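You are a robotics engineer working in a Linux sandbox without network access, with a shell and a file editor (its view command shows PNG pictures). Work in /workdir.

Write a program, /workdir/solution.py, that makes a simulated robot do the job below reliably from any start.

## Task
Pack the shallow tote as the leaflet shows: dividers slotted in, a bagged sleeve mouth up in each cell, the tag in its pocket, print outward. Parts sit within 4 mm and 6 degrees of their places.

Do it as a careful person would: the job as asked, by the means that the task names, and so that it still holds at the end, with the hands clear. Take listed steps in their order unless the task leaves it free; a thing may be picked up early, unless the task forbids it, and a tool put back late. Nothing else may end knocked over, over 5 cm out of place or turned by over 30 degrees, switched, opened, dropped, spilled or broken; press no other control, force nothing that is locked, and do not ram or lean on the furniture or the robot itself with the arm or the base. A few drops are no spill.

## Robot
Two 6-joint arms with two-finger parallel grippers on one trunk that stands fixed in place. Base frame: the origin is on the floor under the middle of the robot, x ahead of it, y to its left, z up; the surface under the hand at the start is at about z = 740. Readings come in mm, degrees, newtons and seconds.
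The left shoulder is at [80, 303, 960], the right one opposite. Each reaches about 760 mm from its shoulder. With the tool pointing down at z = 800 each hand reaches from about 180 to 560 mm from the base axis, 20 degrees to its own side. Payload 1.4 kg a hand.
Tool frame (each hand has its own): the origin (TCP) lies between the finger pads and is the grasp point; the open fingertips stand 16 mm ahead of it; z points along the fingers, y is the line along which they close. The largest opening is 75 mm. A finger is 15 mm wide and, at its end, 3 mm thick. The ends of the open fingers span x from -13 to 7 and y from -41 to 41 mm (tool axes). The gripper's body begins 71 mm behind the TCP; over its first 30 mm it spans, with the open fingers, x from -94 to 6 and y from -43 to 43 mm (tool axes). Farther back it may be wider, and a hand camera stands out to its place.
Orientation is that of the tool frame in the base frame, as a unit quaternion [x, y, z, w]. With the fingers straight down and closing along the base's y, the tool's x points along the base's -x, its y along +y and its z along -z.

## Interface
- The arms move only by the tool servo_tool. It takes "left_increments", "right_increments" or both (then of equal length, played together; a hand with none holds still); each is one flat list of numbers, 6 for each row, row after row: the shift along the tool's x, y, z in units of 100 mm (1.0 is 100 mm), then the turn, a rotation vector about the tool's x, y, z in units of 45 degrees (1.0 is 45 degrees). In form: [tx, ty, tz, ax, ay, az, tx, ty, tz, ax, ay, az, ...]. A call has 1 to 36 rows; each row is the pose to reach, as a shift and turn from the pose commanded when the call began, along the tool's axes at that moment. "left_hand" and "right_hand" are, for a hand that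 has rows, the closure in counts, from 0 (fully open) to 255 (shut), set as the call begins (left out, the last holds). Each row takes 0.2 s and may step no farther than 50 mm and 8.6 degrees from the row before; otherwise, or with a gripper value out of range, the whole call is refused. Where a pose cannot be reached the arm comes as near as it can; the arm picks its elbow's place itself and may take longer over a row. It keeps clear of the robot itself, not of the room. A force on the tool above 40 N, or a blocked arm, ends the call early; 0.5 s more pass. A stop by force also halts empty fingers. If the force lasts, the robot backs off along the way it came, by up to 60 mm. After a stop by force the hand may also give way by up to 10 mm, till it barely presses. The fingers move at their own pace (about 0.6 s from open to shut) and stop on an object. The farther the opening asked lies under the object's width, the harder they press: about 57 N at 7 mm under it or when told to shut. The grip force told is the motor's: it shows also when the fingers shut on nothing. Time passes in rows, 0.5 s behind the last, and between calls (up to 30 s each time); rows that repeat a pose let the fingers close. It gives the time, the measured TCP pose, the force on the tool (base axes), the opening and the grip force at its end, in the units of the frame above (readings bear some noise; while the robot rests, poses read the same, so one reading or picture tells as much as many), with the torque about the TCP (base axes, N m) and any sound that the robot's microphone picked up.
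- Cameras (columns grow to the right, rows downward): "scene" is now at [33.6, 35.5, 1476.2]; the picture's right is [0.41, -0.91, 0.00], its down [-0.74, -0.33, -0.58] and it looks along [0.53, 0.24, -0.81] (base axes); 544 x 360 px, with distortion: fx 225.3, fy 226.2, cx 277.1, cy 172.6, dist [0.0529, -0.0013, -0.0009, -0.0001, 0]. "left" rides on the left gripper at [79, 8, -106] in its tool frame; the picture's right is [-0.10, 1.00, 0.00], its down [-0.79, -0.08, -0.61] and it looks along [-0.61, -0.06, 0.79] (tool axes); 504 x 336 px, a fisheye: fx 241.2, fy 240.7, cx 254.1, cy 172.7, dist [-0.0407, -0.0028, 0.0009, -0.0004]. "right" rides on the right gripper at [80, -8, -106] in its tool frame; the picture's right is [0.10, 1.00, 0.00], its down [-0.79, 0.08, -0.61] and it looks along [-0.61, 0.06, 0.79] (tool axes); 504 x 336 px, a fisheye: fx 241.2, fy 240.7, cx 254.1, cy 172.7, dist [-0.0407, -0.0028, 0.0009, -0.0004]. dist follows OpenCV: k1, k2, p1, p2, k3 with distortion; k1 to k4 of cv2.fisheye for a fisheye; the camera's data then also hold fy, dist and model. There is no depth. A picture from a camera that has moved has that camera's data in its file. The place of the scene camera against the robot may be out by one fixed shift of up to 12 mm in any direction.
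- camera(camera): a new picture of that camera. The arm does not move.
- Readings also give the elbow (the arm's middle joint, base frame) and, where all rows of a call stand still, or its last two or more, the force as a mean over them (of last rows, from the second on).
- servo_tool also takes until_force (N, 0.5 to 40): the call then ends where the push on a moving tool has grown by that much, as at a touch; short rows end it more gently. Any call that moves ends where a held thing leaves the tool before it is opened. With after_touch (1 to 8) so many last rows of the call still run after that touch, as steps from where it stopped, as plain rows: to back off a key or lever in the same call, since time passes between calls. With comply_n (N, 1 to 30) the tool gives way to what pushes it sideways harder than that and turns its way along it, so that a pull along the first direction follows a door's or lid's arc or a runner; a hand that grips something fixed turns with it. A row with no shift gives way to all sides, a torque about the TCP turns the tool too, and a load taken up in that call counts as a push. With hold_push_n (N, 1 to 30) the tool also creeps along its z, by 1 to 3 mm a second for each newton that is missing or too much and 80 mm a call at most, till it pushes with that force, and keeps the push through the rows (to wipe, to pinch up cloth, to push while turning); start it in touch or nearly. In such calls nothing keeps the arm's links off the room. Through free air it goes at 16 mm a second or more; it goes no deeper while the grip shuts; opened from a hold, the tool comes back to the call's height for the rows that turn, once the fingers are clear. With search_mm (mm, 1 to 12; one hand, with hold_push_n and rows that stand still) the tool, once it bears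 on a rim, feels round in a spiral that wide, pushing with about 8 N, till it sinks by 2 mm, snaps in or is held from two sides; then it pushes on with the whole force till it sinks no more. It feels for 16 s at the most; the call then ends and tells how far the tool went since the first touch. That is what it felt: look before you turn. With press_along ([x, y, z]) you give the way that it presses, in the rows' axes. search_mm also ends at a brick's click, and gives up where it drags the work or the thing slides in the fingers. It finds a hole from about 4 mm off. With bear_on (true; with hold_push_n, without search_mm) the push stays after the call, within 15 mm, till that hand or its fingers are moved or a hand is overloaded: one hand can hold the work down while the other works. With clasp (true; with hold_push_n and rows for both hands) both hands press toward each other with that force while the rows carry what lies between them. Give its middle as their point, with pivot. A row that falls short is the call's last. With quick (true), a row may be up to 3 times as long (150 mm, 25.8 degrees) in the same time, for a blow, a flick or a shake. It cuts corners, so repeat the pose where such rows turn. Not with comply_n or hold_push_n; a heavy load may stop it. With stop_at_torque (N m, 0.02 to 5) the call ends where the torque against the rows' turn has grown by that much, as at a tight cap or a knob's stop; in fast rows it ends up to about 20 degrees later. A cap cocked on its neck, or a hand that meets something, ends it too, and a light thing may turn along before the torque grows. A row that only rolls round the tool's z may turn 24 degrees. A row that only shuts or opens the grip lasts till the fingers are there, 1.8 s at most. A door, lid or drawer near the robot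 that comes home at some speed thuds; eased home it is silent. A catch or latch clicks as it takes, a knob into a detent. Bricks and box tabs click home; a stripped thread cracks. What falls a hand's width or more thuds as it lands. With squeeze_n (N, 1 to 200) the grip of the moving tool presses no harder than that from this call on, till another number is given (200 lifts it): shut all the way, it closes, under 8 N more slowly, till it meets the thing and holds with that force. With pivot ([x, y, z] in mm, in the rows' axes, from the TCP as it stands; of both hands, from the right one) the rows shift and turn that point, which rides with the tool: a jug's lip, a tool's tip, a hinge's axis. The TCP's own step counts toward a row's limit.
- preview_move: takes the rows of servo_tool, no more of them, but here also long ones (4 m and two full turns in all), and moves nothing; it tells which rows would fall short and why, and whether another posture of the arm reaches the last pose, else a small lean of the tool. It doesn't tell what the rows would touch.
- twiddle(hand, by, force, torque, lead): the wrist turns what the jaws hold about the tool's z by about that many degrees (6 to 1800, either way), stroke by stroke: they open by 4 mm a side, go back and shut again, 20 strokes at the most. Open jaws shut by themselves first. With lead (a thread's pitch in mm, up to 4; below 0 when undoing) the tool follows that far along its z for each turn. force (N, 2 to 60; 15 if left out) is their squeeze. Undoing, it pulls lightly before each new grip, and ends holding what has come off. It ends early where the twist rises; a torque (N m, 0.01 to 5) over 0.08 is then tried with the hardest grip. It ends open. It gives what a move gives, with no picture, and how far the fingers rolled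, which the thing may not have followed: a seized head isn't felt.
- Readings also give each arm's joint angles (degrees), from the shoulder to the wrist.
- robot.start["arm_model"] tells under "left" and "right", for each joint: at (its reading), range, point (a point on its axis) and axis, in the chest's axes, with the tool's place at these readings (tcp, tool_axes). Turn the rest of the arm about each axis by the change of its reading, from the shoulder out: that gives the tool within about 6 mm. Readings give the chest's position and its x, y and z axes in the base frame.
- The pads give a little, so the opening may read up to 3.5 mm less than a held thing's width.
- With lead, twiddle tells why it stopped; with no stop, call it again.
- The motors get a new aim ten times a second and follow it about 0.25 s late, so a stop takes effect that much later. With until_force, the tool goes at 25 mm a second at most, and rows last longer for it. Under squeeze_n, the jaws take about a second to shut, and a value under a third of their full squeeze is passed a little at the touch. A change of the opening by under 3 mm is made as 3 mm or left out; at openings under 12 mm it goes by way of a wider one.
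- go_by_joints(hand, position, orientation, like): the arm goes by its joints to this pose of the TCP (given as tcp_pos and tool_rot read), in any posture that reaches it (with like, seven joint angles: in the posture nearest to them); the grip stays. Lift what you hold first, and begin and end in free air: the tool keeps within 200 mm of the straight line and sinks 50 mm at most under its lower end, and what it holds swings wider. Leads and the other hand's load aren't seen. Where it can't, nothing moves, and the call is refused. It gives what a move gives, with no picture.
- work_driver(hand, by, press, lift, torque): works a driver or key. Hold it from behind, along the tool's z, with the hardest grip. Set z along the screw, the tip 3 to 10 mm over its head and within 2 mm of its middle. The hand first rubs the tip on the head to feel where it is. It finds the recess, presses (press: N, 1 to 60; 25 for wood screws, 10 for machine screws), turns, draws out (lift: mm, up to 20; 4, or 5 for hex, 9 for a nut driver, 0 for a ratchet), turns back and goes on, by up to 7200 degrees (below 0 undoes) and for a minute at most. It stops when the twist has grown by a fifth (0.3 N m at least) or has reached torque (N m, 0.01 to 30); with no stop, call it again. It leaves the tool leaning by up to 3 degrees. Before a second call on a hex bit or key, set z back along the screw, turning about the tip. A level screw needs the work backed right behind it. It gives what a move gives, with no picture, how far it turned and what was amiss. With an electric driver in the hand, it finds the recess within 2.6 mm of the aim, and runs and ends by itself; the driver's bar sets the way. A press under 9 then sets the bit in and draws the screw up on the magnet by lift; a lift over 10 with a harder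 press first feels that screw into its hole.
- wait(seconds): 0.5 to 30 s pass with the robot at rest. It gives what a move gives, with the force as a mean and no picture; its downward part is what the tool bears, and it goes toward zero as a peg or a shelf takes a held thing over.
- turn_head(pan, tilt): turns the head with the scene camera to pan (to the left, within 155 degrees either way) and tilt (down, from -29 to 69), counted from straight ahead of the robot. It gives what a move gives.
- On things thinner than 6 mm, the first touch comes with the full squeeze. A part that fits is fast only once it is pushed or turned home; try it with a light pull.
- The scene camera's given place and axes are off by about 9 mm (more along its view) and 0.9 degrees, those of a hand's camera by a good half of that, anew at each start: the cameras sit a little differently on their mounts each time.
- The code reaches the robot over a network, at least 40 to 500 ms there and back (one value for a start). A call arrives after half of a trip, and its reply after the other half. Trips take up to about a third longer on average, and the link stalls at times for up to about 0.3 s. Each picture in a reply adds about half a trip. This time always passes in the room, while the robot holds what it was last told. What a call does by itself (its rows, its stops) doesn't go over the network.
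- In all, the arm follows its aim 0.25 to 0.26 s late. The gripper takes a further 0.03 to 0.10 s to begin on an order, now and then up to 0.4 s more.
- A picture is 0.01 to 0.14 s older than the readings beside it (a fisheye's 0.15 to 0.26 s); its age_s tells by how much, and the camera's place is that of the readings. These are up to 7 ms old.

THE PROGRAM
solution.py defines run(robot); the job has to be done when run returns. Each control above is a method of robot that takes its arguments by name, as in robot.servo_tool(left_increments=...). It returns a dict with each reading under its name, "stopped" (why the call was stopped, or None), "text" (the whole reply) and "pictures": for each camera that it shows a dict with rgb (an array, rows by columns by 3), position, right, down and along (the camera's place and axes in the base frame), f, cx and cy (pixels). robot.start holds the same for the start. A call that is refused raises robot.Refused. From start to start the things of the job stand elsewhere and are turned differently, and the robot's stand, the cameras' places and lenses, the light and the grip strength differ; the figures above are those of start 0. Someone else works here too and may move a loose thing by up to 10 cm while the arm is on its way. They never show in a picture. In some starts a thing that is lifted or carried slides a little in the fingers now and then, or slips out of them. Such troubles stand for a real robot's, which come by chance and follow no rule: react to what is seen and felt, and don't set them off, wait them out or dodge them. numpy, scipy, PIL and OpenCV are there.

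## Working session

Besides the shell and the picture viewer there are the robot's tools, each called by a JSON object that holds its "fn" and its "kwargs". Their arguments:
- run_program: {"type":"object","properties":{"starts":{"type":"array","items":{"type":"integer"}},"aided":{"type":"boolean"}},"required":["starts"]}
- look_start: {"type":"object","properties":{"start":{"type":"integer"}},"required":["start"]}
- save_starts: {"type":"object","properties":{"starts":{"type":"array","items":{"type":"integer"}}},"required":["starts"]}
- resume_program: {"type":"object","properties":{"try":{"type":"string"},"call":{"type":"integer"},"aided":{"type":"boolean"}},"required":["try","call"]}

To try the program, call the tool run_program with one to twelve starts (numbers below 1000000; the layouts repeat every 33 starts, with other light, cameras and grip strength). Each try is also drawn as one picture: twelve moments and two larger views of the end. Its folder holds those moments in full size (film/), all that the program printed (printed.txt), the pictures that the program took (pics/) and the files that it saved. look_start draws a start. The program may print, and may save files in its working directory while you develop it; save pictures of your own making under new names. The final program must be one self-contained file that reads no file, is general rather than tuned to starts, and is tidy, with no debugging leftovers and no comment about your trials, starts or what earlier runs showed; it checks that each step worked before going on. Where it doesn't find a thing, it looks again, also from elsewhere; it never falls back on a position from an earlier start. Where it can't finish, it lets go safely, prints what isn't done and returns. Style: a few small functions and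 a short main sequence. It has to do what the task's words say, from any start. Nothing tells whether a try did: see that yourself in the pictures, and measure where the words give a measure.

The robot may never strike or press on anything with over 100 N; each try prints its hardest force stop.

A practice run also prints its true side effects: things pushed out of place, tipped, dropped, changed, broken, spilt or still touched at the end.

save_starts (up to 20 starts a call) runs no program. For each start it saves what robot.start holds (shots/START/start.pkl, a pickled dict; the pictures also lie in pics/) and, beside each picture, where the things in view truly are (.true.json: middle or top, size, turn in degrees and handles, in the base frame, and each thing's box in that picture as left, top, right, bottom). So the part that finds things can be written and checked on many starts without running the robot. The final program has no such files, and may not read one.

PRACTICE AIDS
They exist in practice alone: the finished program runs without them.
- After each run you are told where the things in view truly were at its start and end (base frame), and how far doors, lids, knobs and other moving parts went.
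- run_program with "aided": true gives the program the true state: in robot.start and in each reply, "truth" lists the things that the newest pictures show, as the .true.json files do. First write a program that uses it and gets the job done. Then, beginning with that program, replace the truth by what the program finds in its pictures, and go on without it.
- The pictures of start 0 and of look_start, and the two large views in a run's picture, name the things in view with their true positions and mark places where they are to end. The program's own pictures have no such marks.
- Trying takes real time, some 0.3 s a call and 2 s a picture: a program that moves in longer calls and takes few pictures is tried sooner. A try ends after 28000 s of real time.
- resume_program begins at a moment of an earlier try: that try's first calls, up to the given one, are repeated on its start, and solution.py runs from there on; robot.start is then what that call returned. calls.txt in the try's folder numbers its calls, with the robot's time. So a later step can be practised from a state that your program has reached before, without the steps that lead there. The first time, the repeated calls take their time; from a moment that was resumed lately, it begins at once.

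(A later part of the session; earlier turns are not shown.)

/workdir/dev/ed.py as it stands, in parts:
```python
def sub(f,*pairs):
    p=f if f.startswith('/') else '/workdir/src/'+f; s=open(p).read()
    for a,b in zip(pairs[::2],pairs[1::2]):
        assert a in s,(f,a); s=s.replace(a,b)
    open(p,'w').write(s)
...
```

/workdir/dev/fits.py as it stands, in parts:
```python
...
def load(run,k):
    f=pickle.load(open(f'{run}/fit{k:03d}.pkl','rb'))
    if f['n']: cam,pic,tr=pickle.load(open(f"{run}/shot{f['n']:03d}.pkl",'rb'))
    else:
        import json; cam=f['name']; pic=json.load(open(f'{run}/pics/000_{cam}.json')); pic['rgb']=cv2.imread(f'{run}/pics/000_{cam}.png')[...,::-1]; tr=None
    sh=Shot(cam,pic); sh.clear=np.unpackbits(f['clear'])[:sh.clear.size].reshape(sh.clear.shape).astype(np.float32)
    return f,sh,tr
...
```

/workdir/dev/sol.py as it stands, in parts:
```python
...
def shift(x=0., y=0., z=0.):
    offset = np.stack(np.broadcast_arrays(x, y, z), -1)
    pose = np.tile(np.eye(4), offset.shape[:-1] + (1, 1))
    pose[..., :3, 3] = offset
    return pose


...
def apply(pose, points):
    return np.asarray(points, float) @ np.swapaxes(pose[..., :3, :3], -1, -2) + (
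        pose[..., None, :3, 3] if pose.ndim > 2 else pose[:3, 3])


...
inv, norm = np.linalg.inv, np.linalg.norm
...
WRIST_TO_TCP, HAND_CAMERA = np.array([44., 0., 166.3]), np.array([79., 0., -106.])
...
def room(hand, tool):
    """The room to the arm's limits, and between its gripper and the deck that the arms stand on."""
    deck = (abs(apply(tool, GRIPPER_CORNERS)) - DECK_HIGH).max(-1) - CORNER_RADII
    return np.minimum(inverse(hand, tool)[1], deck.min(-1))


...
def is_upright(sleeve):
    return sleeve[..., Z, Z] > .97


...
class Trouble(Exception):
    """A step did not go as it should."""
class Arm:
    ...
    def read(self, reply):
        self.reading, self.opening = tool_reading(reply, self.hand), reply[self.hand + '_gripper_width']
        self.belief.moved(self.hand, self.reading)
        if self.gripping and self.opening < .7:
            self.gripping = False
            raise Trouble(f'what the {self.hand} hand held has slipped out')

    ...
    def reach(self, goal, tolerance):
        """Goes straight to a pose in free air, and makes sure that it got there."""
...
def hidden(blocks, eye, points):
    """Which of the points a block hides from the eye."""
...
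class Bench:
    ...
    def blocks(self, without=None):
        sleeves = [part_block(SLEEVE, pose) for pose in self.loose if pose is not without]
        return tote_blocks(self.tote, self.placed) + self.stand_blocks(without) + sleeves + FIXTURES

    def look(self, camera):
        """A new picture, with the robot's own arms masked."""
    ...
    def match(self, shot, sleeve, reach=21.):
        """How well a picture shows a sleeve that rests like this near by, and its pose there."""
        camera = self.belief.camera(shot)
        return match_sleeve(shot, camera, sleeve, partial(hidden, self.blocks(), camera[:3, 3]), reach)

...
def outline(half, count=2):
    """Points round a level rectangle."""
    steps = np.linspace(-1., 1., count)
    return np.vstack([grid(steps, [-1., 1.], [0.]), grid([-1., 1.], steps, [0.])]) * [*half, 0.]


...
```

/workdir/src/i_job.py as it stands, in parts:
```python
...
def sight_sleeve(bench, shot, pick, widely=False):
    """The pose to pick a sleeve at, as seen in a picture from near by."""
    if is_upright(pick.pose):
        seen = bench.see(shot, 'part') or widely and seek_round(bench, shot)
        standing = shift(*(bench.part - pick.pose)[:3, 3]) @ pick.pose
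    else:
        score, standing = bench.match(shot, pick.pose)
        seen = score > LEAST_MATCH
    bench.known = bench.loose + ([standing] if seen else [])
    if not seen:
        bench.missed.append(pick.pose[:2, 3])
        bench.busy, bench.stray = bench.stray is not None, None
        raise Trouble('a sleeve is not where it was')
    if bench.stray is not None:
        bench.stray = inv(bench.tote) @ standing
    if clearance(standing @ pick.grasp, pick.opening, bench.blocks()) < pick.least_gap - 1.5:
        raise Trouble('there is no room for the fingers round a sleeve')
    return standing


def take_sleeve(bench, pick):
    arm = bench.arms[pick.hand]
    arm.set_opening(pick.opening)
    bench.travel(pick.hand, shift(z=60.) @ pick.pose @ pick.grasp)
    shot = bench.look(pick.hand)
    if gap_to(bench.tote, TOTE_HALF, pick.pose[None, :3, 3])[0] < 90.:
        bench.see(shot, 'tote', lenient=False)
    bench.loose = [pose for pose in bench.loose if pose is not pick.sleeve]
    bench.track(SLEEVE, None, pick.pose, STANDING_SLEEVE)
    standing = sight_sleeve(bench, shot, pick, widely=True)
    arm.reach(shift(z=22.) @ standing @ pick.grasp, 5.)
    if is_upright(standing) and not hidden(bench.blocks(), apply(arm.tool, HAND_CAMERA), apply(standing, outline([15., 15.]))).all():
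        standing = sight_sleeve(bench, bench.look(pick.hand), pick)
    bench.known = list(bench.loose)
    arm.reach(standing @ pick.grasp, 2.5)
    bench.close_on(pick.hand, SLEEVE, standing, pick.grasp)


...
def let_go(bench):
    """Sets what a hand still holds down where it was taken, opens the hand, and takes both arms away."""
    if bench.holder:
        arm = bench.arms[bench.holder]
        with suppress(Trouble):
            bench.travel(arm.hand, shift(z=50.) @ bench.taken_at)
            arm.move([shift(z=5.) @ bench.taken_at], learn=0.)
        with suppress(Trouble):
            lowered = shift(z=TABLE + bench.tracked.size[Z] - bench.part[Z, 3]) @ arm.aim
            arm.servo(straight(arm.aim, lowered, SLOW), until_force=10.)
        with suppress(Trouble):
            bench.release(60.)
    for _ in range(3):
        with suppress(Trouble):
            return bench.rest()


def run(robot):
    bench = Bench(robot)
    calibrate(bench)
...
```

{"fn": "run_program", "kwargs": {"starts": [44,129], "aided": true}}

```text
start 44: the program ran to its end; ended at 652 s after 386 calls; force stops 0; side effects: none; picture: runs/038_start44/film.png
truly, at the start (base frame, mm): shallow blue tote middle [451.0, 150.0, 770.0], turned -90.0 degrees; long divider middle [450.0, -134.0, 768.0], turned 18.0 degrees; cross divider middle [513.0, -164.0, 768.0], turned 18.0 degrees; cross divider middle [528.0, -210.0, 768.0], turned 18.0 degrees; cross divider middle [543.0, -255.0, 768.0], turned 18.0 degrees; green tote tag middle [375.0, -272.0, 783.0], turned -72.0 degrees; small bagged sleeve middle [646.0, 301.0, 755.0], turned -137.0 degrees; small bagged sleeve middle [476.0, 402.0, 755.0], turned -163.0 degrees; small bagged sleeve middle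 [632.0, 519.0, 755.0], turned -45.0 degrees; small bagged sleeve middle [281.0, 186.0, 755.0], turned -91.0 degrees; small bagged sleeve middle [369.0, 356.0, 755.0], turned -107.0 degrees; small bagged sleeve middle [323.0, 583.0, 755.0], turned -82.0 degrees; small bagged sleeve middle [608.0, 149.0, 755.0], turned 10.0 degrees; small bagged sleeve middle [495.0, 497.0, 755.0], turned 149.0 degrees; divider stand middle [471.0, -203.0, 753.0], turned -72.0 degrees; yellow grease tin middle [365.0, -695.0, 755.0], turned -100.0 degrees
truly, at the end (base frame, mm): shallow blue tote middle [409.0, 89.0, 770.0], turned -76.0 degrees; long divider middle [413.0, 89.0, 764.0], turned 104.0 degrees; cross divider middle [414.0, 90.0, 764.0], turned 14.0 degrees; cross divider middle [397.0, 157.0, 764.0], turned 14.0 degrees; cross divider middle [430.0, 22.0, 764.0], turned 14.0 degrees; green tote tag middle [314.0, 66.0, 785.0], turned -76.0 degrees; small bagged sleeve middle [378.0, 46.0, 759.0], turned 132.0 degrees; small bagged sleeve middle [465.0, 67.0, 759.0], turned 91.0 degrees; small bagged sleeve middle [361.0, 113.0, 759.0], turned -150.0 degrees; small bagged sleeve middle [447.0, 134.0, 759.0], turned -106.0 degrees; small bagged sleeve middle [344.0, 181.0, 759.0], turned 162.0 degrees; small bagged sleeve middle [481.0, 0.0, 759.0], turned 158.0 degrees; small bagged sleeve middle [396.0, -20.0, 759.0], turned -65.0 degrees; small bagged sleeve middle [430.0, 201.0, 759.0], turned 58.0 degrees; yellow grease tin middle [365.0, -695.0, 755.0], turned -100.0 degrees; blue bearing box middle [320.0, -790.0, 751.0], turned -84.0 degrees
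shifted
blind at [650 310]
t419 step 10 take_sleeve a sleeve is not where it was
Setback: a sleeve is not where it was.
t440 inspect 3 views: up 0.48 inv 0.29 lying 0.33 (rev 0.22) -> (array([644, 310, 755]), 0) truth [646.0, 301.0, 755.0] 0
blind at [622 160]
t486 step 11 take_sleeve a sleeve is not where it was
Setback: a sleeve is not where it was.
t508 inspect 3 views: up 0.49 inv 0.33 lying 0.26 (rev 0.23) -> (array([610, 158, 755]), 0) truth [608.0, 149.0, 755.0] 0
blind at [610.5 157.5]
t513 step 11 take_sleeve a sleeve is not where it was
Setback: a sleeve is not where it was.
t536 inspect 3 views: up 0.51 inv 0.33 lying 0.29 (rev 0.22) -> (array([610, 158, 755]), 0) truth [608.0, 149.0, 755.0] 0
errors 1.0 1.1 0.8 1.1 1.1 0.7 0.6 0.3 1.0 0.5 0.3 2.1 0.8
calls 386 shots 150 clock 652.0 real 582

start 129: the program ran to its end; ended at 669 s after 379 calls; force stops 0; side effects: none; picture: runs/038_start129/film.png
truly, at the start (base frame, mm): shallow blue tote middle [449.0, 134.0, 770.0], turned -55.0 degrees; long divider middle [425.0, -129.0, 768.0], turned 3.0 degrees; cross divider middle [478.0, -174.0, 768.0], turned 3.0 degrees; cross divider middle [480.0, -222.0, 768.0], turned 3.0 degrees; cross divider middle [483.0, -270.0, 768.0], turned 3.0 degrees; green tote tag middle [316.0, -243.0, 783.0], turned -87.0 degrees; small bagged sleeve middle [601.0, 596.0, 755.0], turned -27.0 degrees; small bagged sleeve middle [370.0, 532.0, 755.0], turned 156.0 degrees; small bagged sleeve middle [341.0, 638.0, 755.0], turned 48.0 degrees; small bagged sleeve middle [385.0, 393.0, 755.0], turned 103.0 degrees; small bagged sleeve middle [468.0, 499.0, 755.0], turned 107.0 degrees; small bagged sleeve middle [273.0, 409.0, 755.0],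 turned 68.0 degrees; small bagged sleeve middle [633.0, 405.0, 755.0], turned 150.0 degrees; small bagged sleeve middle [536.0, 397.0, 755.0], turned -69.0 degrees; divider stand middle [427.0, -201.0, 753.0], turned -87.0 degrees; yellow grease tin middle [365.0, -695.0, 755.0], turned -100.0 degrees
truly, at the end (base frame, mm): shallow blue tote middle [408.0, 122.0, 770.0], turned -69.0 degrees; long divider middle [412.0, 123.0, 764.0], turned 111.0 degrees; cross divider middle [412.0, 123.0, 764.0], turned 21.0 degrees; cross divider middle [387.0, 188.0, 764.0], turned 21.0 degrees; cross divider middle [437.0, 59.0, 764.0], turned 21.0 degrees; green tote tag middle [317.0, 87.0, 785.0], turned -69.0 degrees; small bagged sleeve middle [381.0, 77.0, 759.0], turned -156.0 degrees; small bagged sleeve middle [489.0, 42.0, 759.0], turned 57.0 degrees; small bagged sleeve middle [464.0, 107.0, 759.0], turned -47.0 degrees; small bagged sleeve middle [332.0, 205.0, 759.0], turned 18.0 degrees; small bagged sleeve middle [441.0, 171.0, 759.0], turned -8.0 degrees; small bagged sleeve middle [357.0, 140.0, 759.0], turned -47.0 degrees; small bagged sleeve middle [406.0, 11.0, 759.0], turned 51.0 degrees; small bagged sleeve middle [417.0, 236.0, 759.0], turned -138.0 degrees; yellow grease tin middle [365.0, -695.0, 755.0], turned -100.0 degrees; blue bearing box middle [320.0, -790.0, 751.0], turned -84.0 degrees
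t273 wide search
t282 step 6 take_sleeve something is in the way of the left hand
Setback: something is in the way of the left hand.
t301 inspect 3 views: up 0.49 inv 0.33 lying 0.26 (rev 0.22) -> (array([385, 688, 755]), 0) truth [396.0, 687.0, 755.0] 0
shifted
t363 wide search
blind at [610 578]
t414 step 10 take_sleeve a sleeve is not where it was
Setback: a sleeve is not where it was.
t434 inspect 3 views: up 0.48 inv 0.31 lying 0.27 (rev 0.26) -> (array([590, 596, 755]), 0) truth [601.0, 596.0, 755.0] 0
blind at [644 390]
t491 step 11 take_sleeve a sleeve is not where it was
Setback: a sleeve is not where it was.
t514 inspect 3 views: up 0.47 inv 0.33 lying 0.26 (rev 0.25) -> (array([622, 406, 755]), 0) truth [633.0, 405.0, 755.0] 0
blind at [621.5 405.5]
t518 step 11 take_sleeve a sleeve is not where it was
Setback: a sleeve is not where it was.
t540 inspect 3 views: up 0.47 inv 0.32 lying 0.26 (rev 0.25) -> (array([623, 404, 755]), 0) truth [633.0, 405.0, 755.0] 0
errors 0.5 0.5 0.1 0.5 1.1 0.6 1.7 1.6 1.0 0.9 2.3 1.6 0.7
calls 379 shots 152 clock 668.5 real 600
```

```bash
cd /workdir; grep -B12 -A3 -m1 "!! take_sleeve something" runs/038_start129/log.txt | cut -c1-190; python - <<'E'
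import pickle,re,cv2,numpy as np
d='/workdir/runs/038_start129/'
L=open(d+'log.txt').read().split('\n'); i=[k for k,l in enumerate(L) if 'in the way of' in l][0]
ns=sorted({int(re.match(r'\[(\d+)',l).group(1)) for l in L[i-12:i] if ' part ' in l})
ims=[]
for n in ns:
    c,p,tr=pickle.load(open(d+'shot%03d.pkl'%n,'rb')); ims.append(p['rgb']); print(n,[(t['centre'],t['tilt']) for t in tr if 'sleeve' in t['name'] and t['centre'][1]>500])
cv2.imwrite('/tmp/a.png',np.hstack(ims)[...,::-1])
E
```

```text
[155 t266] == take_sleeve step 6
[156 t267] grip left 70.0 69.9
[157 t273] mv l 23 [346 616 832] miss [1.4 0.6 0.4] [0.3 -0.1 0.3] room 40 w 69.9 
[158 t273] f165 l part FAIL W(12) 11 0.06/0.06 [16.1 4.9 0.5 0 -0.1 0] m1.3 at [346 616 770] err [-50 -71 0] tilt 0/0
[158 t273] f166 l part FAIL 12 0.07/0.06 [15.5 5 1 0 -0.2 0] m2.0 at [346 616 770] err [-50 -71 0] tilt 0/0
[158 t273] wide 0.2231463260577593 [359.5 656.5]
[158 t273] f167 l part ok 113 0.77/0.68 [18.4 3.8 -0.9 0.1 -0.3 0] m2.4 at [369.3 671.6 769.3] err [-27 -15 -1] tilt 0/0
[159 t276] mv l 9 [369 672 793] miss [1.7 1.7 -1.8] [0 -0.8 0] room 4 w 69.9 
[160 t276] f168 l part ok W(11) 115 0.66/0.60 [29.1 1.6 4.1 0.6 -1.5 0] m3.6 at [387.6 692 770.7] err [-8 5 1] tilt 0/1
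[161 t278] mv l 4 [388 692 773] miss [-18.2 -22.8 -14] [0.2 1.9 0.1] room -21 w 69.9 
[162 t280] mv l 5 [388 692 773] miss [-15.9 -19.9 -2.9] [0.1 1.1 -0.3] room -21 w 69.9 
[163 t282] mv l 4 [388 692 773] miss [-11.7 -13.7 3.7] [0 -0.9 -0.3] room -21 w 69.9 
[163 t282] !! take_sleeve something is in the way of the left hand
[163 t282] == recover step 6
[163 t282] == survey step 6
[164 t286] mv l 14 [135 580 990] miss [2.1 2.5 -0.2] [0.3 -0.7 0.2] room 6 w 69.9 
158 [([601.0, 596.0, 755.0], 0), ([370.0, 532.0, 755.0], 0), ([396.0, 687.0, 755.0], 0)]
160 [([601.0, 596.0, 755.0], 0), ([370.0, 532.0, 755.0], 0), ([396.0, 687.0, 755.0], 0)]
```

View /tmp/a.png

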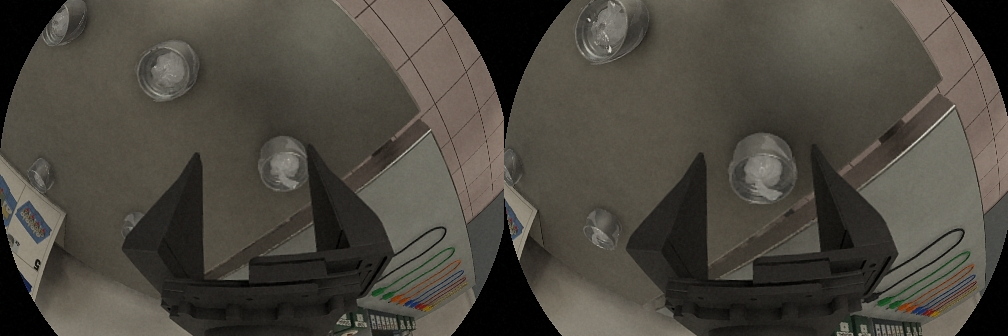

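```bash
cd /workdir; python - <<'E'
import sys; sys.path.insert(0,'dev')
from ed import *
sub('i_job.py',"""        raise Trouble('there is no room for the fingers round a sleeve')
""","""        raise Trouble('there is no room for the fingers round a sleeve')
    if room(pick.hand, standing @ pick.grasp) < 0.:
        raise Trouble('a sleeve has to be reached in another way')
""",
"""    arm.reach(shift(z=22.) @ standing @ pick.grasp, 5.)
    if is_upright(standing) and not hidden(bench.blocks(), apply(arm.tool, HAND_CAMERA), apply(standing, outline([15., 15.]))).all():
        standing = sight_sleeve(bench, bench.look(pick.hand), pick)
""","""    for _ in range(3):
        arm.reach(shift(z=22.) @ standing @ pick.grasp, 5.)
        if is_upright(standing) and not hidden(bench.blocks(), apply(arm.tool, HAND_CAMERA), apply(standing, outline([15., 15.]))).all():
            standing = sight_sleeve(bench, bench.look(pick.hand), pick)
        if norm((standing @ pick.grasp - arm.tool)[:2, 3]) < 9.:
            break
""")
E
python dev/build.py log.py tip.py; sed -n '/^def seek_round/,/^def park_sleeve/p' src/i_job.py
```

```text
def seek_round(bench, shot):
    """Looks for an upright sleeve on the free table round the place where it should be. Tells if it is found."""
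    guess = bench.match(shot, bench.part, 42.)[1]
    if gap_to(bench.tote, TOTE_HALF, guess[None, :3, 3])[0] < 10. or any(norm((guess - other)[:2, 3]) < 40. for other in bench.loose):
        return False
    bench.track(SLEEVE, None, guess, STANDING_SLEEVE)
    return bench.see(shot, 'part')


def sight_sleeve(bench, shot, pick, widely=False):
    """The pose to pick a sleeve at, as seen in a picture from near by."""
    if is_upright(pick.pose):
        seen = bench.see(shot, 'part') or widely and seek_round(bench, shot)
        standing = shift(*(bench.part - pick.pose)[:3, 3]) @ pick.pose
    else:
        score, standing = bench.match(shot, pick.pose)
        seen = score > LEAST_MATCH
    bench.known = bench.loose + ([standing] if seen else [])
    if not seen:
        bench.missed.append(pick.pose[:2, 3])
        bench.busy, bench.stray = bench.stray is not None, None
        raise Trouble('a sleeve is not where it was')
    if bench.stray is not None:
        bench.stray = inv(bench.tote) @ standing
    if clearance(standing @ pick.grasp, pick.opening, bench.blocks()) < pick.least_gap - 1.5:
        raise Trouble('there is no room for the fingers round a sleeve')
    if room(pick.hand, standing @ pick.grasp) < 0.:
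        raise Trouble('a sleeve has to be reached in another way')
    return standing


def take_sleeve(bench, pick):
    arm = bench.arms[pick.hand]
    arm.set_opening(pick.opening)
    bench.travel(pick.hand, shift(z=60.) @ pick.pose @ pick.grasp)
    shot = bench.look(pick.hand)
    if gap_to(bench.tote, TOTE_HALF, pick.pose[None, :3, 3])[0] < 90.:
        bench.see(shot, 'tote', lenient=False)
    bench.loose = [pose for pose in bench.loose if pose is not pick.sleeve]
    bench.track(SLEEVE, None, pick.pose, STANDING_SLEEVE)
    standing = sight_sleeve(bench, shot, pick, widely=True)
    for _ in range(3):
        arm.reach(shift(z=22.) @ standing @ pick.grasp, 5.)
        if is_upright(standing) and not hidden(bench.blocks(), apply(arm.tool, HAND_CAMERA), apply(standing, outline([15., 15.]))).all():
            standing = sight_sleeve(bench, bench.look(pick.hand), pick)
        if norm((standing @ pick.grasp - arm.tool)[:2, 3]) < 9.:
            break
    bench.known = list(bench.loose)
    arm.reach(standing @ pick.grasp, 2.5)
    bench.close_on(pick.hand, SLEEVE, standing, pick.grasp)


def park_sleeve(bench, sleeves, totes):
```

{"fn": "run_program", "kwargs": {"starts": [16,28], "aided": true}}

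```text
start 16: the program ran to its end; ended at 674 s after 293 calls; force stops 0; side effects: none; picture: runs/039_start16/film.png
truly, at the start (base frame, mm): shallow blue tote middle [539.0, -44.0, 770.0], turned -6.0 degrees; long divider middle [456.0, -271.0, 768.0], turned 12.0 degrees; cross divider middle [515.0, -307.0, 768.0], turned 12.0 degrees; cross divider middle [525.0, -354.0, 768.0], turned 12.0 degrees; cross divider middle [535.0, -401.0, 768.0], turned 12.0 degrees; green tote tag middle [365.0, -399.0, 783.0], turned -78.0 degrees; small bagged sleeve middle [459.0, 260.0, 755.0], turned 89.0 degrees; small bagged sleeve middle [402.0, 175.0, 755.0], turned -23.0 degrees; small bagged sleeve middle [340.0, 271.0, 755.0], turned 47.0 degrees; small bagged sleeve middle [380.0, 361.0, 755.0], turned 69.0 degrees; small bagged sleeve middle [665.0, 198.0, 755.0], turned 76.0 degrees; small bagged sleeve middle [381.0, 459.0, 755.0], turned 98.0 degrees; small bagged sleeve middle [493.0, 348.0, 755.0], turned -114.0 degrees; small bagged sleeve middle [629.0, 411.0, 755.0], turned -93.0 degrees; divider stand middle [468.0, -342.0, 753.0], turned -78.0 degrees
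truly, at the end (base frame, mm): shallow blue tote middle [539.0, -44.0, 770.0], turned -6.0 degrees; long divider middle [456.0, -271.0, 768.0], turned 12.0 degrees; cross divider middle [515.0, -307.0, 768.0], turned 12.0 degrees; cross divider middle [525.0, -354.0, 768.0], turned 12.0 degrees; cross divider middle [535.0, -401.0, 768.0], turned 12.0 degrees; green tote tag middle [365.0, -399.0, 783.0], turned -78.0 degrees; small bagged sleeve middle [459.0, 260.0, 755.0], turned 89.0 degrees; small bagged sleeve middle [330.0, 125.0, 764.0], turned -33.0 degrees; small bagged sleeve middle [338.0, 270.0, 755.0], turned 50.0 degrees; small bagged sleeve middle [380.0, 361.0, 755.0], turned 69.0 degrees; small bagged sleeve middle [665.0, 198.0, 755.0], turned 76.0 degrees; small bagged sleeve middle [467.0, 503.0, 755.0], turned -157.0 degrees; small bagged sleeve middle [493.0, 348.0, 755.0], turned -114.0 degrees; small bagged sleeve middle [629.0, 411.0, 755.0], turned -93.0 degrees
, 488.0, 764.0] 90
t312 step 0 take_sleeve something is in the way of the left hand
Setback: something is in the way of the left hand.
t335 inspect 3 views: up 0.24 inv 0.20 lying 0.44 (rev 0.39) -> (array([334, 120, 764]), 90) truth [330.0, 125.0, 764.0] 90
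t375 inspect 3 views: up 0.47 inv 0.33 lying 0.27 (rev 0.24) -> (array([464, 508, 755]), 0) truth [467.0, 503.0, 755.0] 0
t388 step 0 take_sleeve something is in the way of the left hand
Setback: something is in the way of the left hand.
t410 inspect 3 views: up 0.23 inv 0.18 lying 0.44 (rev 0.38) -> (array([334, 120, 764]), 90) truth [330.0, 125.0, 764.0] 90
t423 step 0 take_sleeve something is in the way of the left hand
Setback: something is in the way of the left hand.
t445 inspect 3 views: up 0.25 inv 0.19 lying 0.45 (rev 0.38) -> (array([334, 120, 764]), 90) truth [330.0, 125.0, 764.0] 90
t458 step 0 take_sleeve something is in the way of the left hand
Setback: something is in the way of the left hand.
t480 inspect 3 views: up 0.22 inv 0.19 lying 0.45 (rev 0.39) -> (array([334, 120, 764]), 90) truth [330.0, 125.0, 764.0] 90
t493 step 0 take_sleeve something is in the way of the left hand
Setback: something is in the way of the left hand.
t515 inspect 3 views: up 0.23 inv 0.19 lying 0.45 (rev 0.39) -> (array([334, 119, 764]), 90) truth [330.0, 125.0, 764.0] 90
t528 step 0 take_sleeve something is in the way of the left hand
Setback: something is in the way of the left hand.
t550 inspect 3 views: up 0.24 inv 0.21 lying 0.45 (rev 0.38) -> (array([334, 120, 764]), 90) truth [330.0, 125.0, 764.0] 90
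t563 step 0 take_sleeve something is in the way of the left hand
Setback: something is in the way of the left hand.
t585 inspect 3 views: up 0.23 inv 0.19 lying 0.45 (rev 0.37) -> (array([332, 122, 764]), 90) truth [330.0, 125.0, 764.0] 90
t598 step 0 take_sleeve something is in the way of the left hand
Setback: something is in the way of the left hand.
t620 inspect 3 views: up 0.24 inv 0.19 lying 0.45 (rev 0.37) -> (array([332, 122, 764]), 90) truth [330.0, 125.0, 764.0] 90
t633 step 0 take_sleeve something is in the way of the left hand
Setback: something is in the way of the left hand.
t655 inspect 3 views: up 0.24 inv 0.19 lying 0.45 (rev 0.37) -> (array([334, 119, 764]), 90) truth [330.0, 125.0, 764.0] 90
t668 step 0 take_sleeve something is in the way of the left hand
Setback: something is in the way of the left hand.
trouble there were too many setbacks in one step
end [([330.0, 125.0, 764.0], 90)]

start 28: the program ran to its end; ended at 809 s after 309 calls; force stops 0; side effects: none; picture: runs/039_start28/film.png
truly, at the start (base frame, mm): shallow blue tote middle [515.0, -13.0, 770.0], turned 79.0 degrees; long divider middle [453.0, -252.0, 768.0], turned -10.0 degrees; cross divider middle [494.0, -308.0, 768.0], turned -10.0 degrees; cross divider middle [486.0, -355.0, 768.0], turned -10.0 degrees; cross divider middle [478.0, -403.0, 768.0], turned -10.0 degrees; green tote tag middle [322.0, -338.0, 783.0], turned -100.0 degrees; small bagged sleeve middle [339.0, 60.0, 755.0], turned -162.0 degrees; small bagged sleeve middle [440.0, 242.0, 755.0], turned -142.0 degrees; small bagged sleeve middle [377.0, 359.0, 755.0], turned -125.0 degrees; small bagged sleeve middle [527.0, 331.0, 755.0], turned -84.0 degrees; small bagged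 sleeve middle [295.0, 245.0, 755.0], turned -155.0 degrees; small bagged sleeve middle [338.0, 471.0, 755.0], turned 79.0 degrees; small bagged sleeve middle [525.0, 202.0, 755.0], turned -113.0 degrees; small bagged sleeve middle [329.0, 163.0, 755.0], turned -108.0 degrees; divider stand middle [438.0, -323.0, 753.0], turned -100.0 degrees
truly, at the end (base frame, mm): shallow blue tote middle [522.0, -14.0, 770.0], turned 80.0 degrees; long divider middle [453.0, -252.0, 768.0], turned -10.0 degrees; cross divider middle [494.0, -308.0, 768.0], turned -10.0 degrees; cross divider middle [486.0, -355.0, 768.0], turned -10.0 degrees; cross divider middle [478.0, -403.0, 768.0], turned -10.0 degrees; green tote tag middle [322.0, -338.0, 783.0], turned -100.0 degrees; small bagged sleeve middle [337.0, 7.0, 755.0], turned 27.0 degrees; small bagged sleeve middle [438.0, 249.0, 764.0], turned 140.0 degrees; small bagged sleeve middle [377.0, 359.0, 755.0], turned -125.0 degrees; small bagged sleeve middle [527.0, 331.0, 755.0], turned -84.0 degrees; small bagged sleeve middle [295.0, 245.0, 755.0], turned -155.0 degrees; small bagged sleeve middle [338.0, 471.0, 755.0], turned 79.0 degrees; small bagged sleeve middle [525.0, 202.0, 755.0], turned -113.0 degrees; small bagged sleeve middle [335.0, 171.0, 755.0], turned -123.0 degrees; yellow grease tin middle [365.0, -845.0, 755.0], turned -100.0 degrees; divider stand middle [438.0, -323.0, 753.0], turned -100.0 degrees
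38.0, 249.0, 764.0] 90
t398 inspect 3 views: up 0.56 inv 0.37 lying 0.32 (rev 0.25) -> (array([337, 6, 755]), 0) truth [337.0, 7.0, 755.0] 0
t415 step 0 take_sleeve something is in the way of the left hand
Setback: something is in the way of the left hand.
t441 inspect 3 views: up 0.24 inv 0.17 lying 0.44 (rev 0.33) -> (array([437, 253, 764]), 90) truth [438.0, 249.0, 764.0] 90
t458 step 0 take_sleeve something is in the way of the left hand
Setback: something is in the way of the left hand.
t484 inspect 3 views: up 0.25 inv 0.20 lying 0.43 (rev 0.34) -> (array([440, 252, 764]), 90) truth [438.0, 249.0, 764.0] 90
t500 step 0 take_sleeve something is in the way of the left hand
Setback: something is in the way of the left hand.
t527 inspect 3 views: up 0.26 inv 0.19 lying 0.47 (rev 0.35) -> (array([440, 252, 764]), 90) truth [438.0, 249.0, 764.0] 90
t543 step 0 take_sleeve something is in the way of the left hand
Setback: something is in the way of the left hand.
t569 inspect 3 views: up 0.26 inv 0.20 lying 0.44 (rev 0.35) -> (array([440, 252, 764]), 90) truth [438.0, 249.0, 764.0] 90
t586 step 0 take_sleeve something is in the way of the left hand
Setback: something is in the way of the left hand.
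t612 inspect 3 views: up 0.24 inv 0.20 lying 0.45 (rev 0.34) -> (array([440, 251, 764]), 90) truth [438.0, 249.0, 764.0] 90
t628 step 0 take_sleeve something is in the way of the left hand
Setback: something is in the way of the left hand.
t655 inspect 3 views: up 0.25 inv 0.20 lying 0.45 (rev 0.31) -> (array([440, 252, 764]), 90) truth [438.0, 249.0, 764.0] 90
t671 step 0 take_sleeve something is in the way of the left hand
Setback: something is in the way of the left hand.
t698 inspect 3 views: up 0.26 inv 0.17 lying 0.45 (rev 0.34) -> (array([440, 252, 764]), 90) truth [438.0, 249.0, 764.0] 90
t714 step 0 take_sleeve something is in the way of the left hand
Setback: something is in the way of the left hand.
t741 inspect 3 views: up 0.25 inv 0.19 lying 0.45 (rev 0.34) -> (array([441, 252, 764]), 90) truth [438.0, 249.0, 764.0] 90
t757 step 0 take_sleeve something is in the way of the left hand
Setback: something is in the way of the left hand.
t783 inspect 3 views: up 0.26 inv 0.20 lying 0.44 (rev 0.36) -> (array([440, 252, 764]), 90) truth [438.0, 249.0, 764.0] 90
t800 step 0 take_sleeve something is in the way of the left hand
Setback: something is in the way of the left hand.
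trouble there were too many setbacks in one step
end [([438.0, 249.0, 764.0], 90)]
```

```bash
cd /workdir; for s in 16 28; do grep -B8 -m2 "!! take_sleeve something" runs/039_start$s/log.txt | cut -c1-170; echo; head -c 1200 runs/039_start$s/printed.txt; echo ======; done
```

```text
[92 t229] grip left 70.0 69.9
[93 t233] mv l 15 [340 134 830] miss [0.1 0.7 1.4] [-0.1 -0.1 -0.1] room 48 w 69.9 
[94 t233] f21 l tote ok 112 0.99/0.99 [-4.4 -2.5 0.3 -0.3 0.2 -0.2] m1.5 [538.8 -43.1 353.6]
[94 t233] f22 l tote ok 77 0.86/0.80 [0 -0.1 -0.4 0 0.1 0] m0.8 [538.8 -43.1 353.6]
[95 t235] mv l 6 [339 138 792] miss [0.4 0.1 0] [-0.1 0.2 -0.4] room 90 w 69.9 
[96 t237] mv l 3 [339 138 770] miss [2 -1.2 13.8] [-0.1 0.1 -1.1] room 106 w 69.9 
[97 t238] mv l 2 [339 138 770] miss [2.9 -0.5 13.4] [0 0.2 -1.1] room 110 w 69.9 
[98 t240] mv l 2 [339 138 770] miss [2.4 -1 13] [-0.2 0.2 -1.1] room 110 w 69.9 
[98 t240] !! take_sleeve something is in the way of the left hand
--
[124 t302] grip left 70.0 70.1
[125 t305] mv l 14 [342 135 830] miss [1.2 -0.1 -1.5] [-0.1 -0.5 -0.3] room 48 w 70.1 
[126 t305] f25 l tote ok 110 0.99/0.99 [-0.5 -0.5 0.7 -0.1 0 0] m0.3 [538.8 -43 353.6]
[126 t305] f26 l tote ok 74 0.86/0.80 [0 -0.1 -0.4 0 0.1 0] m0.6 [538.9 -43 353.6]
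[127 t308] mv l 5 [339 138 792] miss [-0.4 -0.8 0] [-0.4 0 0.1] room 91 w 70.1 
[128 t309] mv l 3 [340 138 770] miss [2.2 0 13.5] [0 0.1 -1] room 106 w 70.1 
[129 t311] mv l 2 [340 138 770] miss [2.5 -1.1 12.9] [0 0 -0.9] room 110 w 70.1 
[130 t312] mv l 2 [340 138 770] miss [2.8 -1 12.6] [-0.1 0.1 -0.9] room 110 w 70.1 
[130 t312] !! take_sleeve something is in the way of the left hand

spoilt [365 -185 755] 180
spoilt [380 475 764] 90
t126 inspect 3 views: up 0.47 inv 0.54 lying 0.32 (rev 0.28) -> (array([371, -190, 755]), 180) truth [370.0, -189.0, 755.0] 180
t148 inspect 3 views: up 0.24 inv 0.21 lying 0.45 (rev 0.35) -> (array([386, 480, 764]), 90) truth [389.0, 475.0, 764.0] 90
t189 inspect 3 views: up 0.24 inv 0.19 lying 0.45 (rev 0.38) -> (array([332, 119, 764]), 90) truth [330.0, 125.0, 764.0] 90
t202 step 0 take_sleeve the sleeve was not gripped
Setback: the sleeve was not gripped.
t226 inspect 3 views: up 0.29 inv 0.23 lying 0.47 (rev 0.42) -> (array([450, 472, 764]), 90) truth [455.0, 470.0, 764.0] 90
t240 step 0 take_sleeve something is in the way of the left hand
Setback: something is in the way of the left hand.
t263 inspect 3 views: up 0.25 inv 0.19 lying 0.46 (rev 0.39) -> (array([334, 120, 764]), 90) truth [330.0, 125.0, 764.0] 90
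t299 inspect 3 views: up 0.25 inv 0.20 lying 0.43 (rev 0.38) -> (array([460, 494, 764]), 90) truth [464.0, 488.0, 764.0] 90
t312 step 0 take_sleeve something is in the way of the left hand
Setback: something is in the way of the left hand.
t335 inspect 3 views: up 0.24 inv 0.20 lying 0.44 (rev 0.39) -> (array([334, 120, ======
[76 t217] mv r 25 [135 -580 990] miss [-0.4 1.9 -5.6] [-0.3 0.4 0.1] room 48 w 58.1 
[78 t226] mv l 34 [430 238 830] miss [-2.7 -0.5 -1.4] [-0.1 -0.2 -0.2] room 25 w 70.0 
[79 t226] f15 l tote ok 43 1.00/1.00 [-2.3 1.8 -1 0.3 0.1 -0.2] m1.0 [520.1 -11.6 80.7]
[79 t226] f16 l tote ok 24 0.53/0.43 [0.2 1.3 0.7 -0.3 0 0.1] m0.9 [519.3 -11.2 80.8]
[80 t228] mv l 5 [427 237 792] miss [-1 -0.2 -0.5] [0 -0.4 0.3] room 42 w 70.0 
[81 t230] mv l 3 [427 237 770] miss [1.2 -1.4 16.1] [-0.1 1.1 1.6] room 42 w 70.0 
[82 t231] mv l 3 [427 237 770] miss [1.8 -1.2 15] [0.3 1 2.1] room 40 w 70.0 
[83 t233] mv l 2 [427 237 770] miss [1.9 -1.2 14.7] [0.4 1 2] room 40 w 70.0 
[83 t233] !! take_sleeve something is in the way of the left hand
--
[113 t321] mv r 26 [135 -580 990] miss [2.1 -1 -1.7] [0 0.1 0] room 48 w 57.8 
[115 t329] mv l 34 [430 239 830] miss [-0.6 -1.2 0.7] [-0.2 0 -0.4] room 26 w 70.0 
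[116 t329] f21 l tote ok 44 1.00/1.00 [0.1 0.3 -0.4 0 0 0] m0.1 [519.1 -11.3 80.7]
[116 t329] f22 l tote ok 25 0.53/0.43 [0 0 -0.1 0 -0.1 0] m0.4 [519.1 -11.5 80.7]
[117 t332] mv l 5 [426 238 792] miss [-1.3 0.9 -0.9] [0.1 0 0.2] room 42 w 70.0 
[118 t333] mv l 3 [426 238 770] miss [0.1 0.5 15.1] [0.5 1 1.5] room 42 w 70.0 
[119 t335] mv l 2 [426 238 770] miss [0.4 0.4 14.5] [0.7 0.8 1.8] room 41 w 70.0 
[120 t336] mv l 2 [426 238 770] miss [0.8 0.2 14.1] [0.7 0.9 2.1] room 41 w 70.0 
[120 t336] !! take_sleeve something is in the way of the left hand

spoilt [289 8 755] 180
spoilt [439 248 764] 90
t140 inspect 3 views: up 0.47 inv 0.58 lying 0.32 (rev 0.27) -> (array([298, 4, 755]), 180) truth [297.0, 11.0, 755.0] 180
t157 inspect 3 views: up 0.26 inv 0.20 lying 0.46 (rev 0.33) -> (array([440, 252, 764]), 90) truth [438.0, 249.0, 764.0] 90
t208 inspect 3 views: up 0.31 inv 0.24 lying 0.42 (rev 0.36) -> (array([326, 2, 764]), 90) truth [326.0, -1.0, 764.0] 90
t233 step 0 take_sleeve something is in the way of the left hand
Setback: something is in the way of the left hand.
t261 inspect 3 views: up 0.24 inv 0.18 lying 0.44 (rev 0.32) -> (array([440, 252, 764]), 90) truth [438.0, 249.0, 764.0] 90
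t312 inspect 3 views: up 0.34 inv 0.27 lying 0.46 (rev 0.38) -> (array([341, -8, 764]), 90) truth [341.0, -10.0, 764.0] 90
t336 step 0 take_sleeve something is in the way of the left hand
Setback: something is in the way of the left hand.
t363 inspect 3 views: up 0.24 inv 0.18 lying 0.45 (rev 0.29) -> (array([440, 252, 764]), 90) truth [438.0, 249.0, 764.0] 90
t398 inspect 3 views: up 0.56 inv 0.37 lying 0.32 (rev 0.25) -> (array([337, 6, 755]), 0) truth [337.0, 7.0, 755.0] 0
t415 step 0 take_sleeve something is in the way of the left hand======
```

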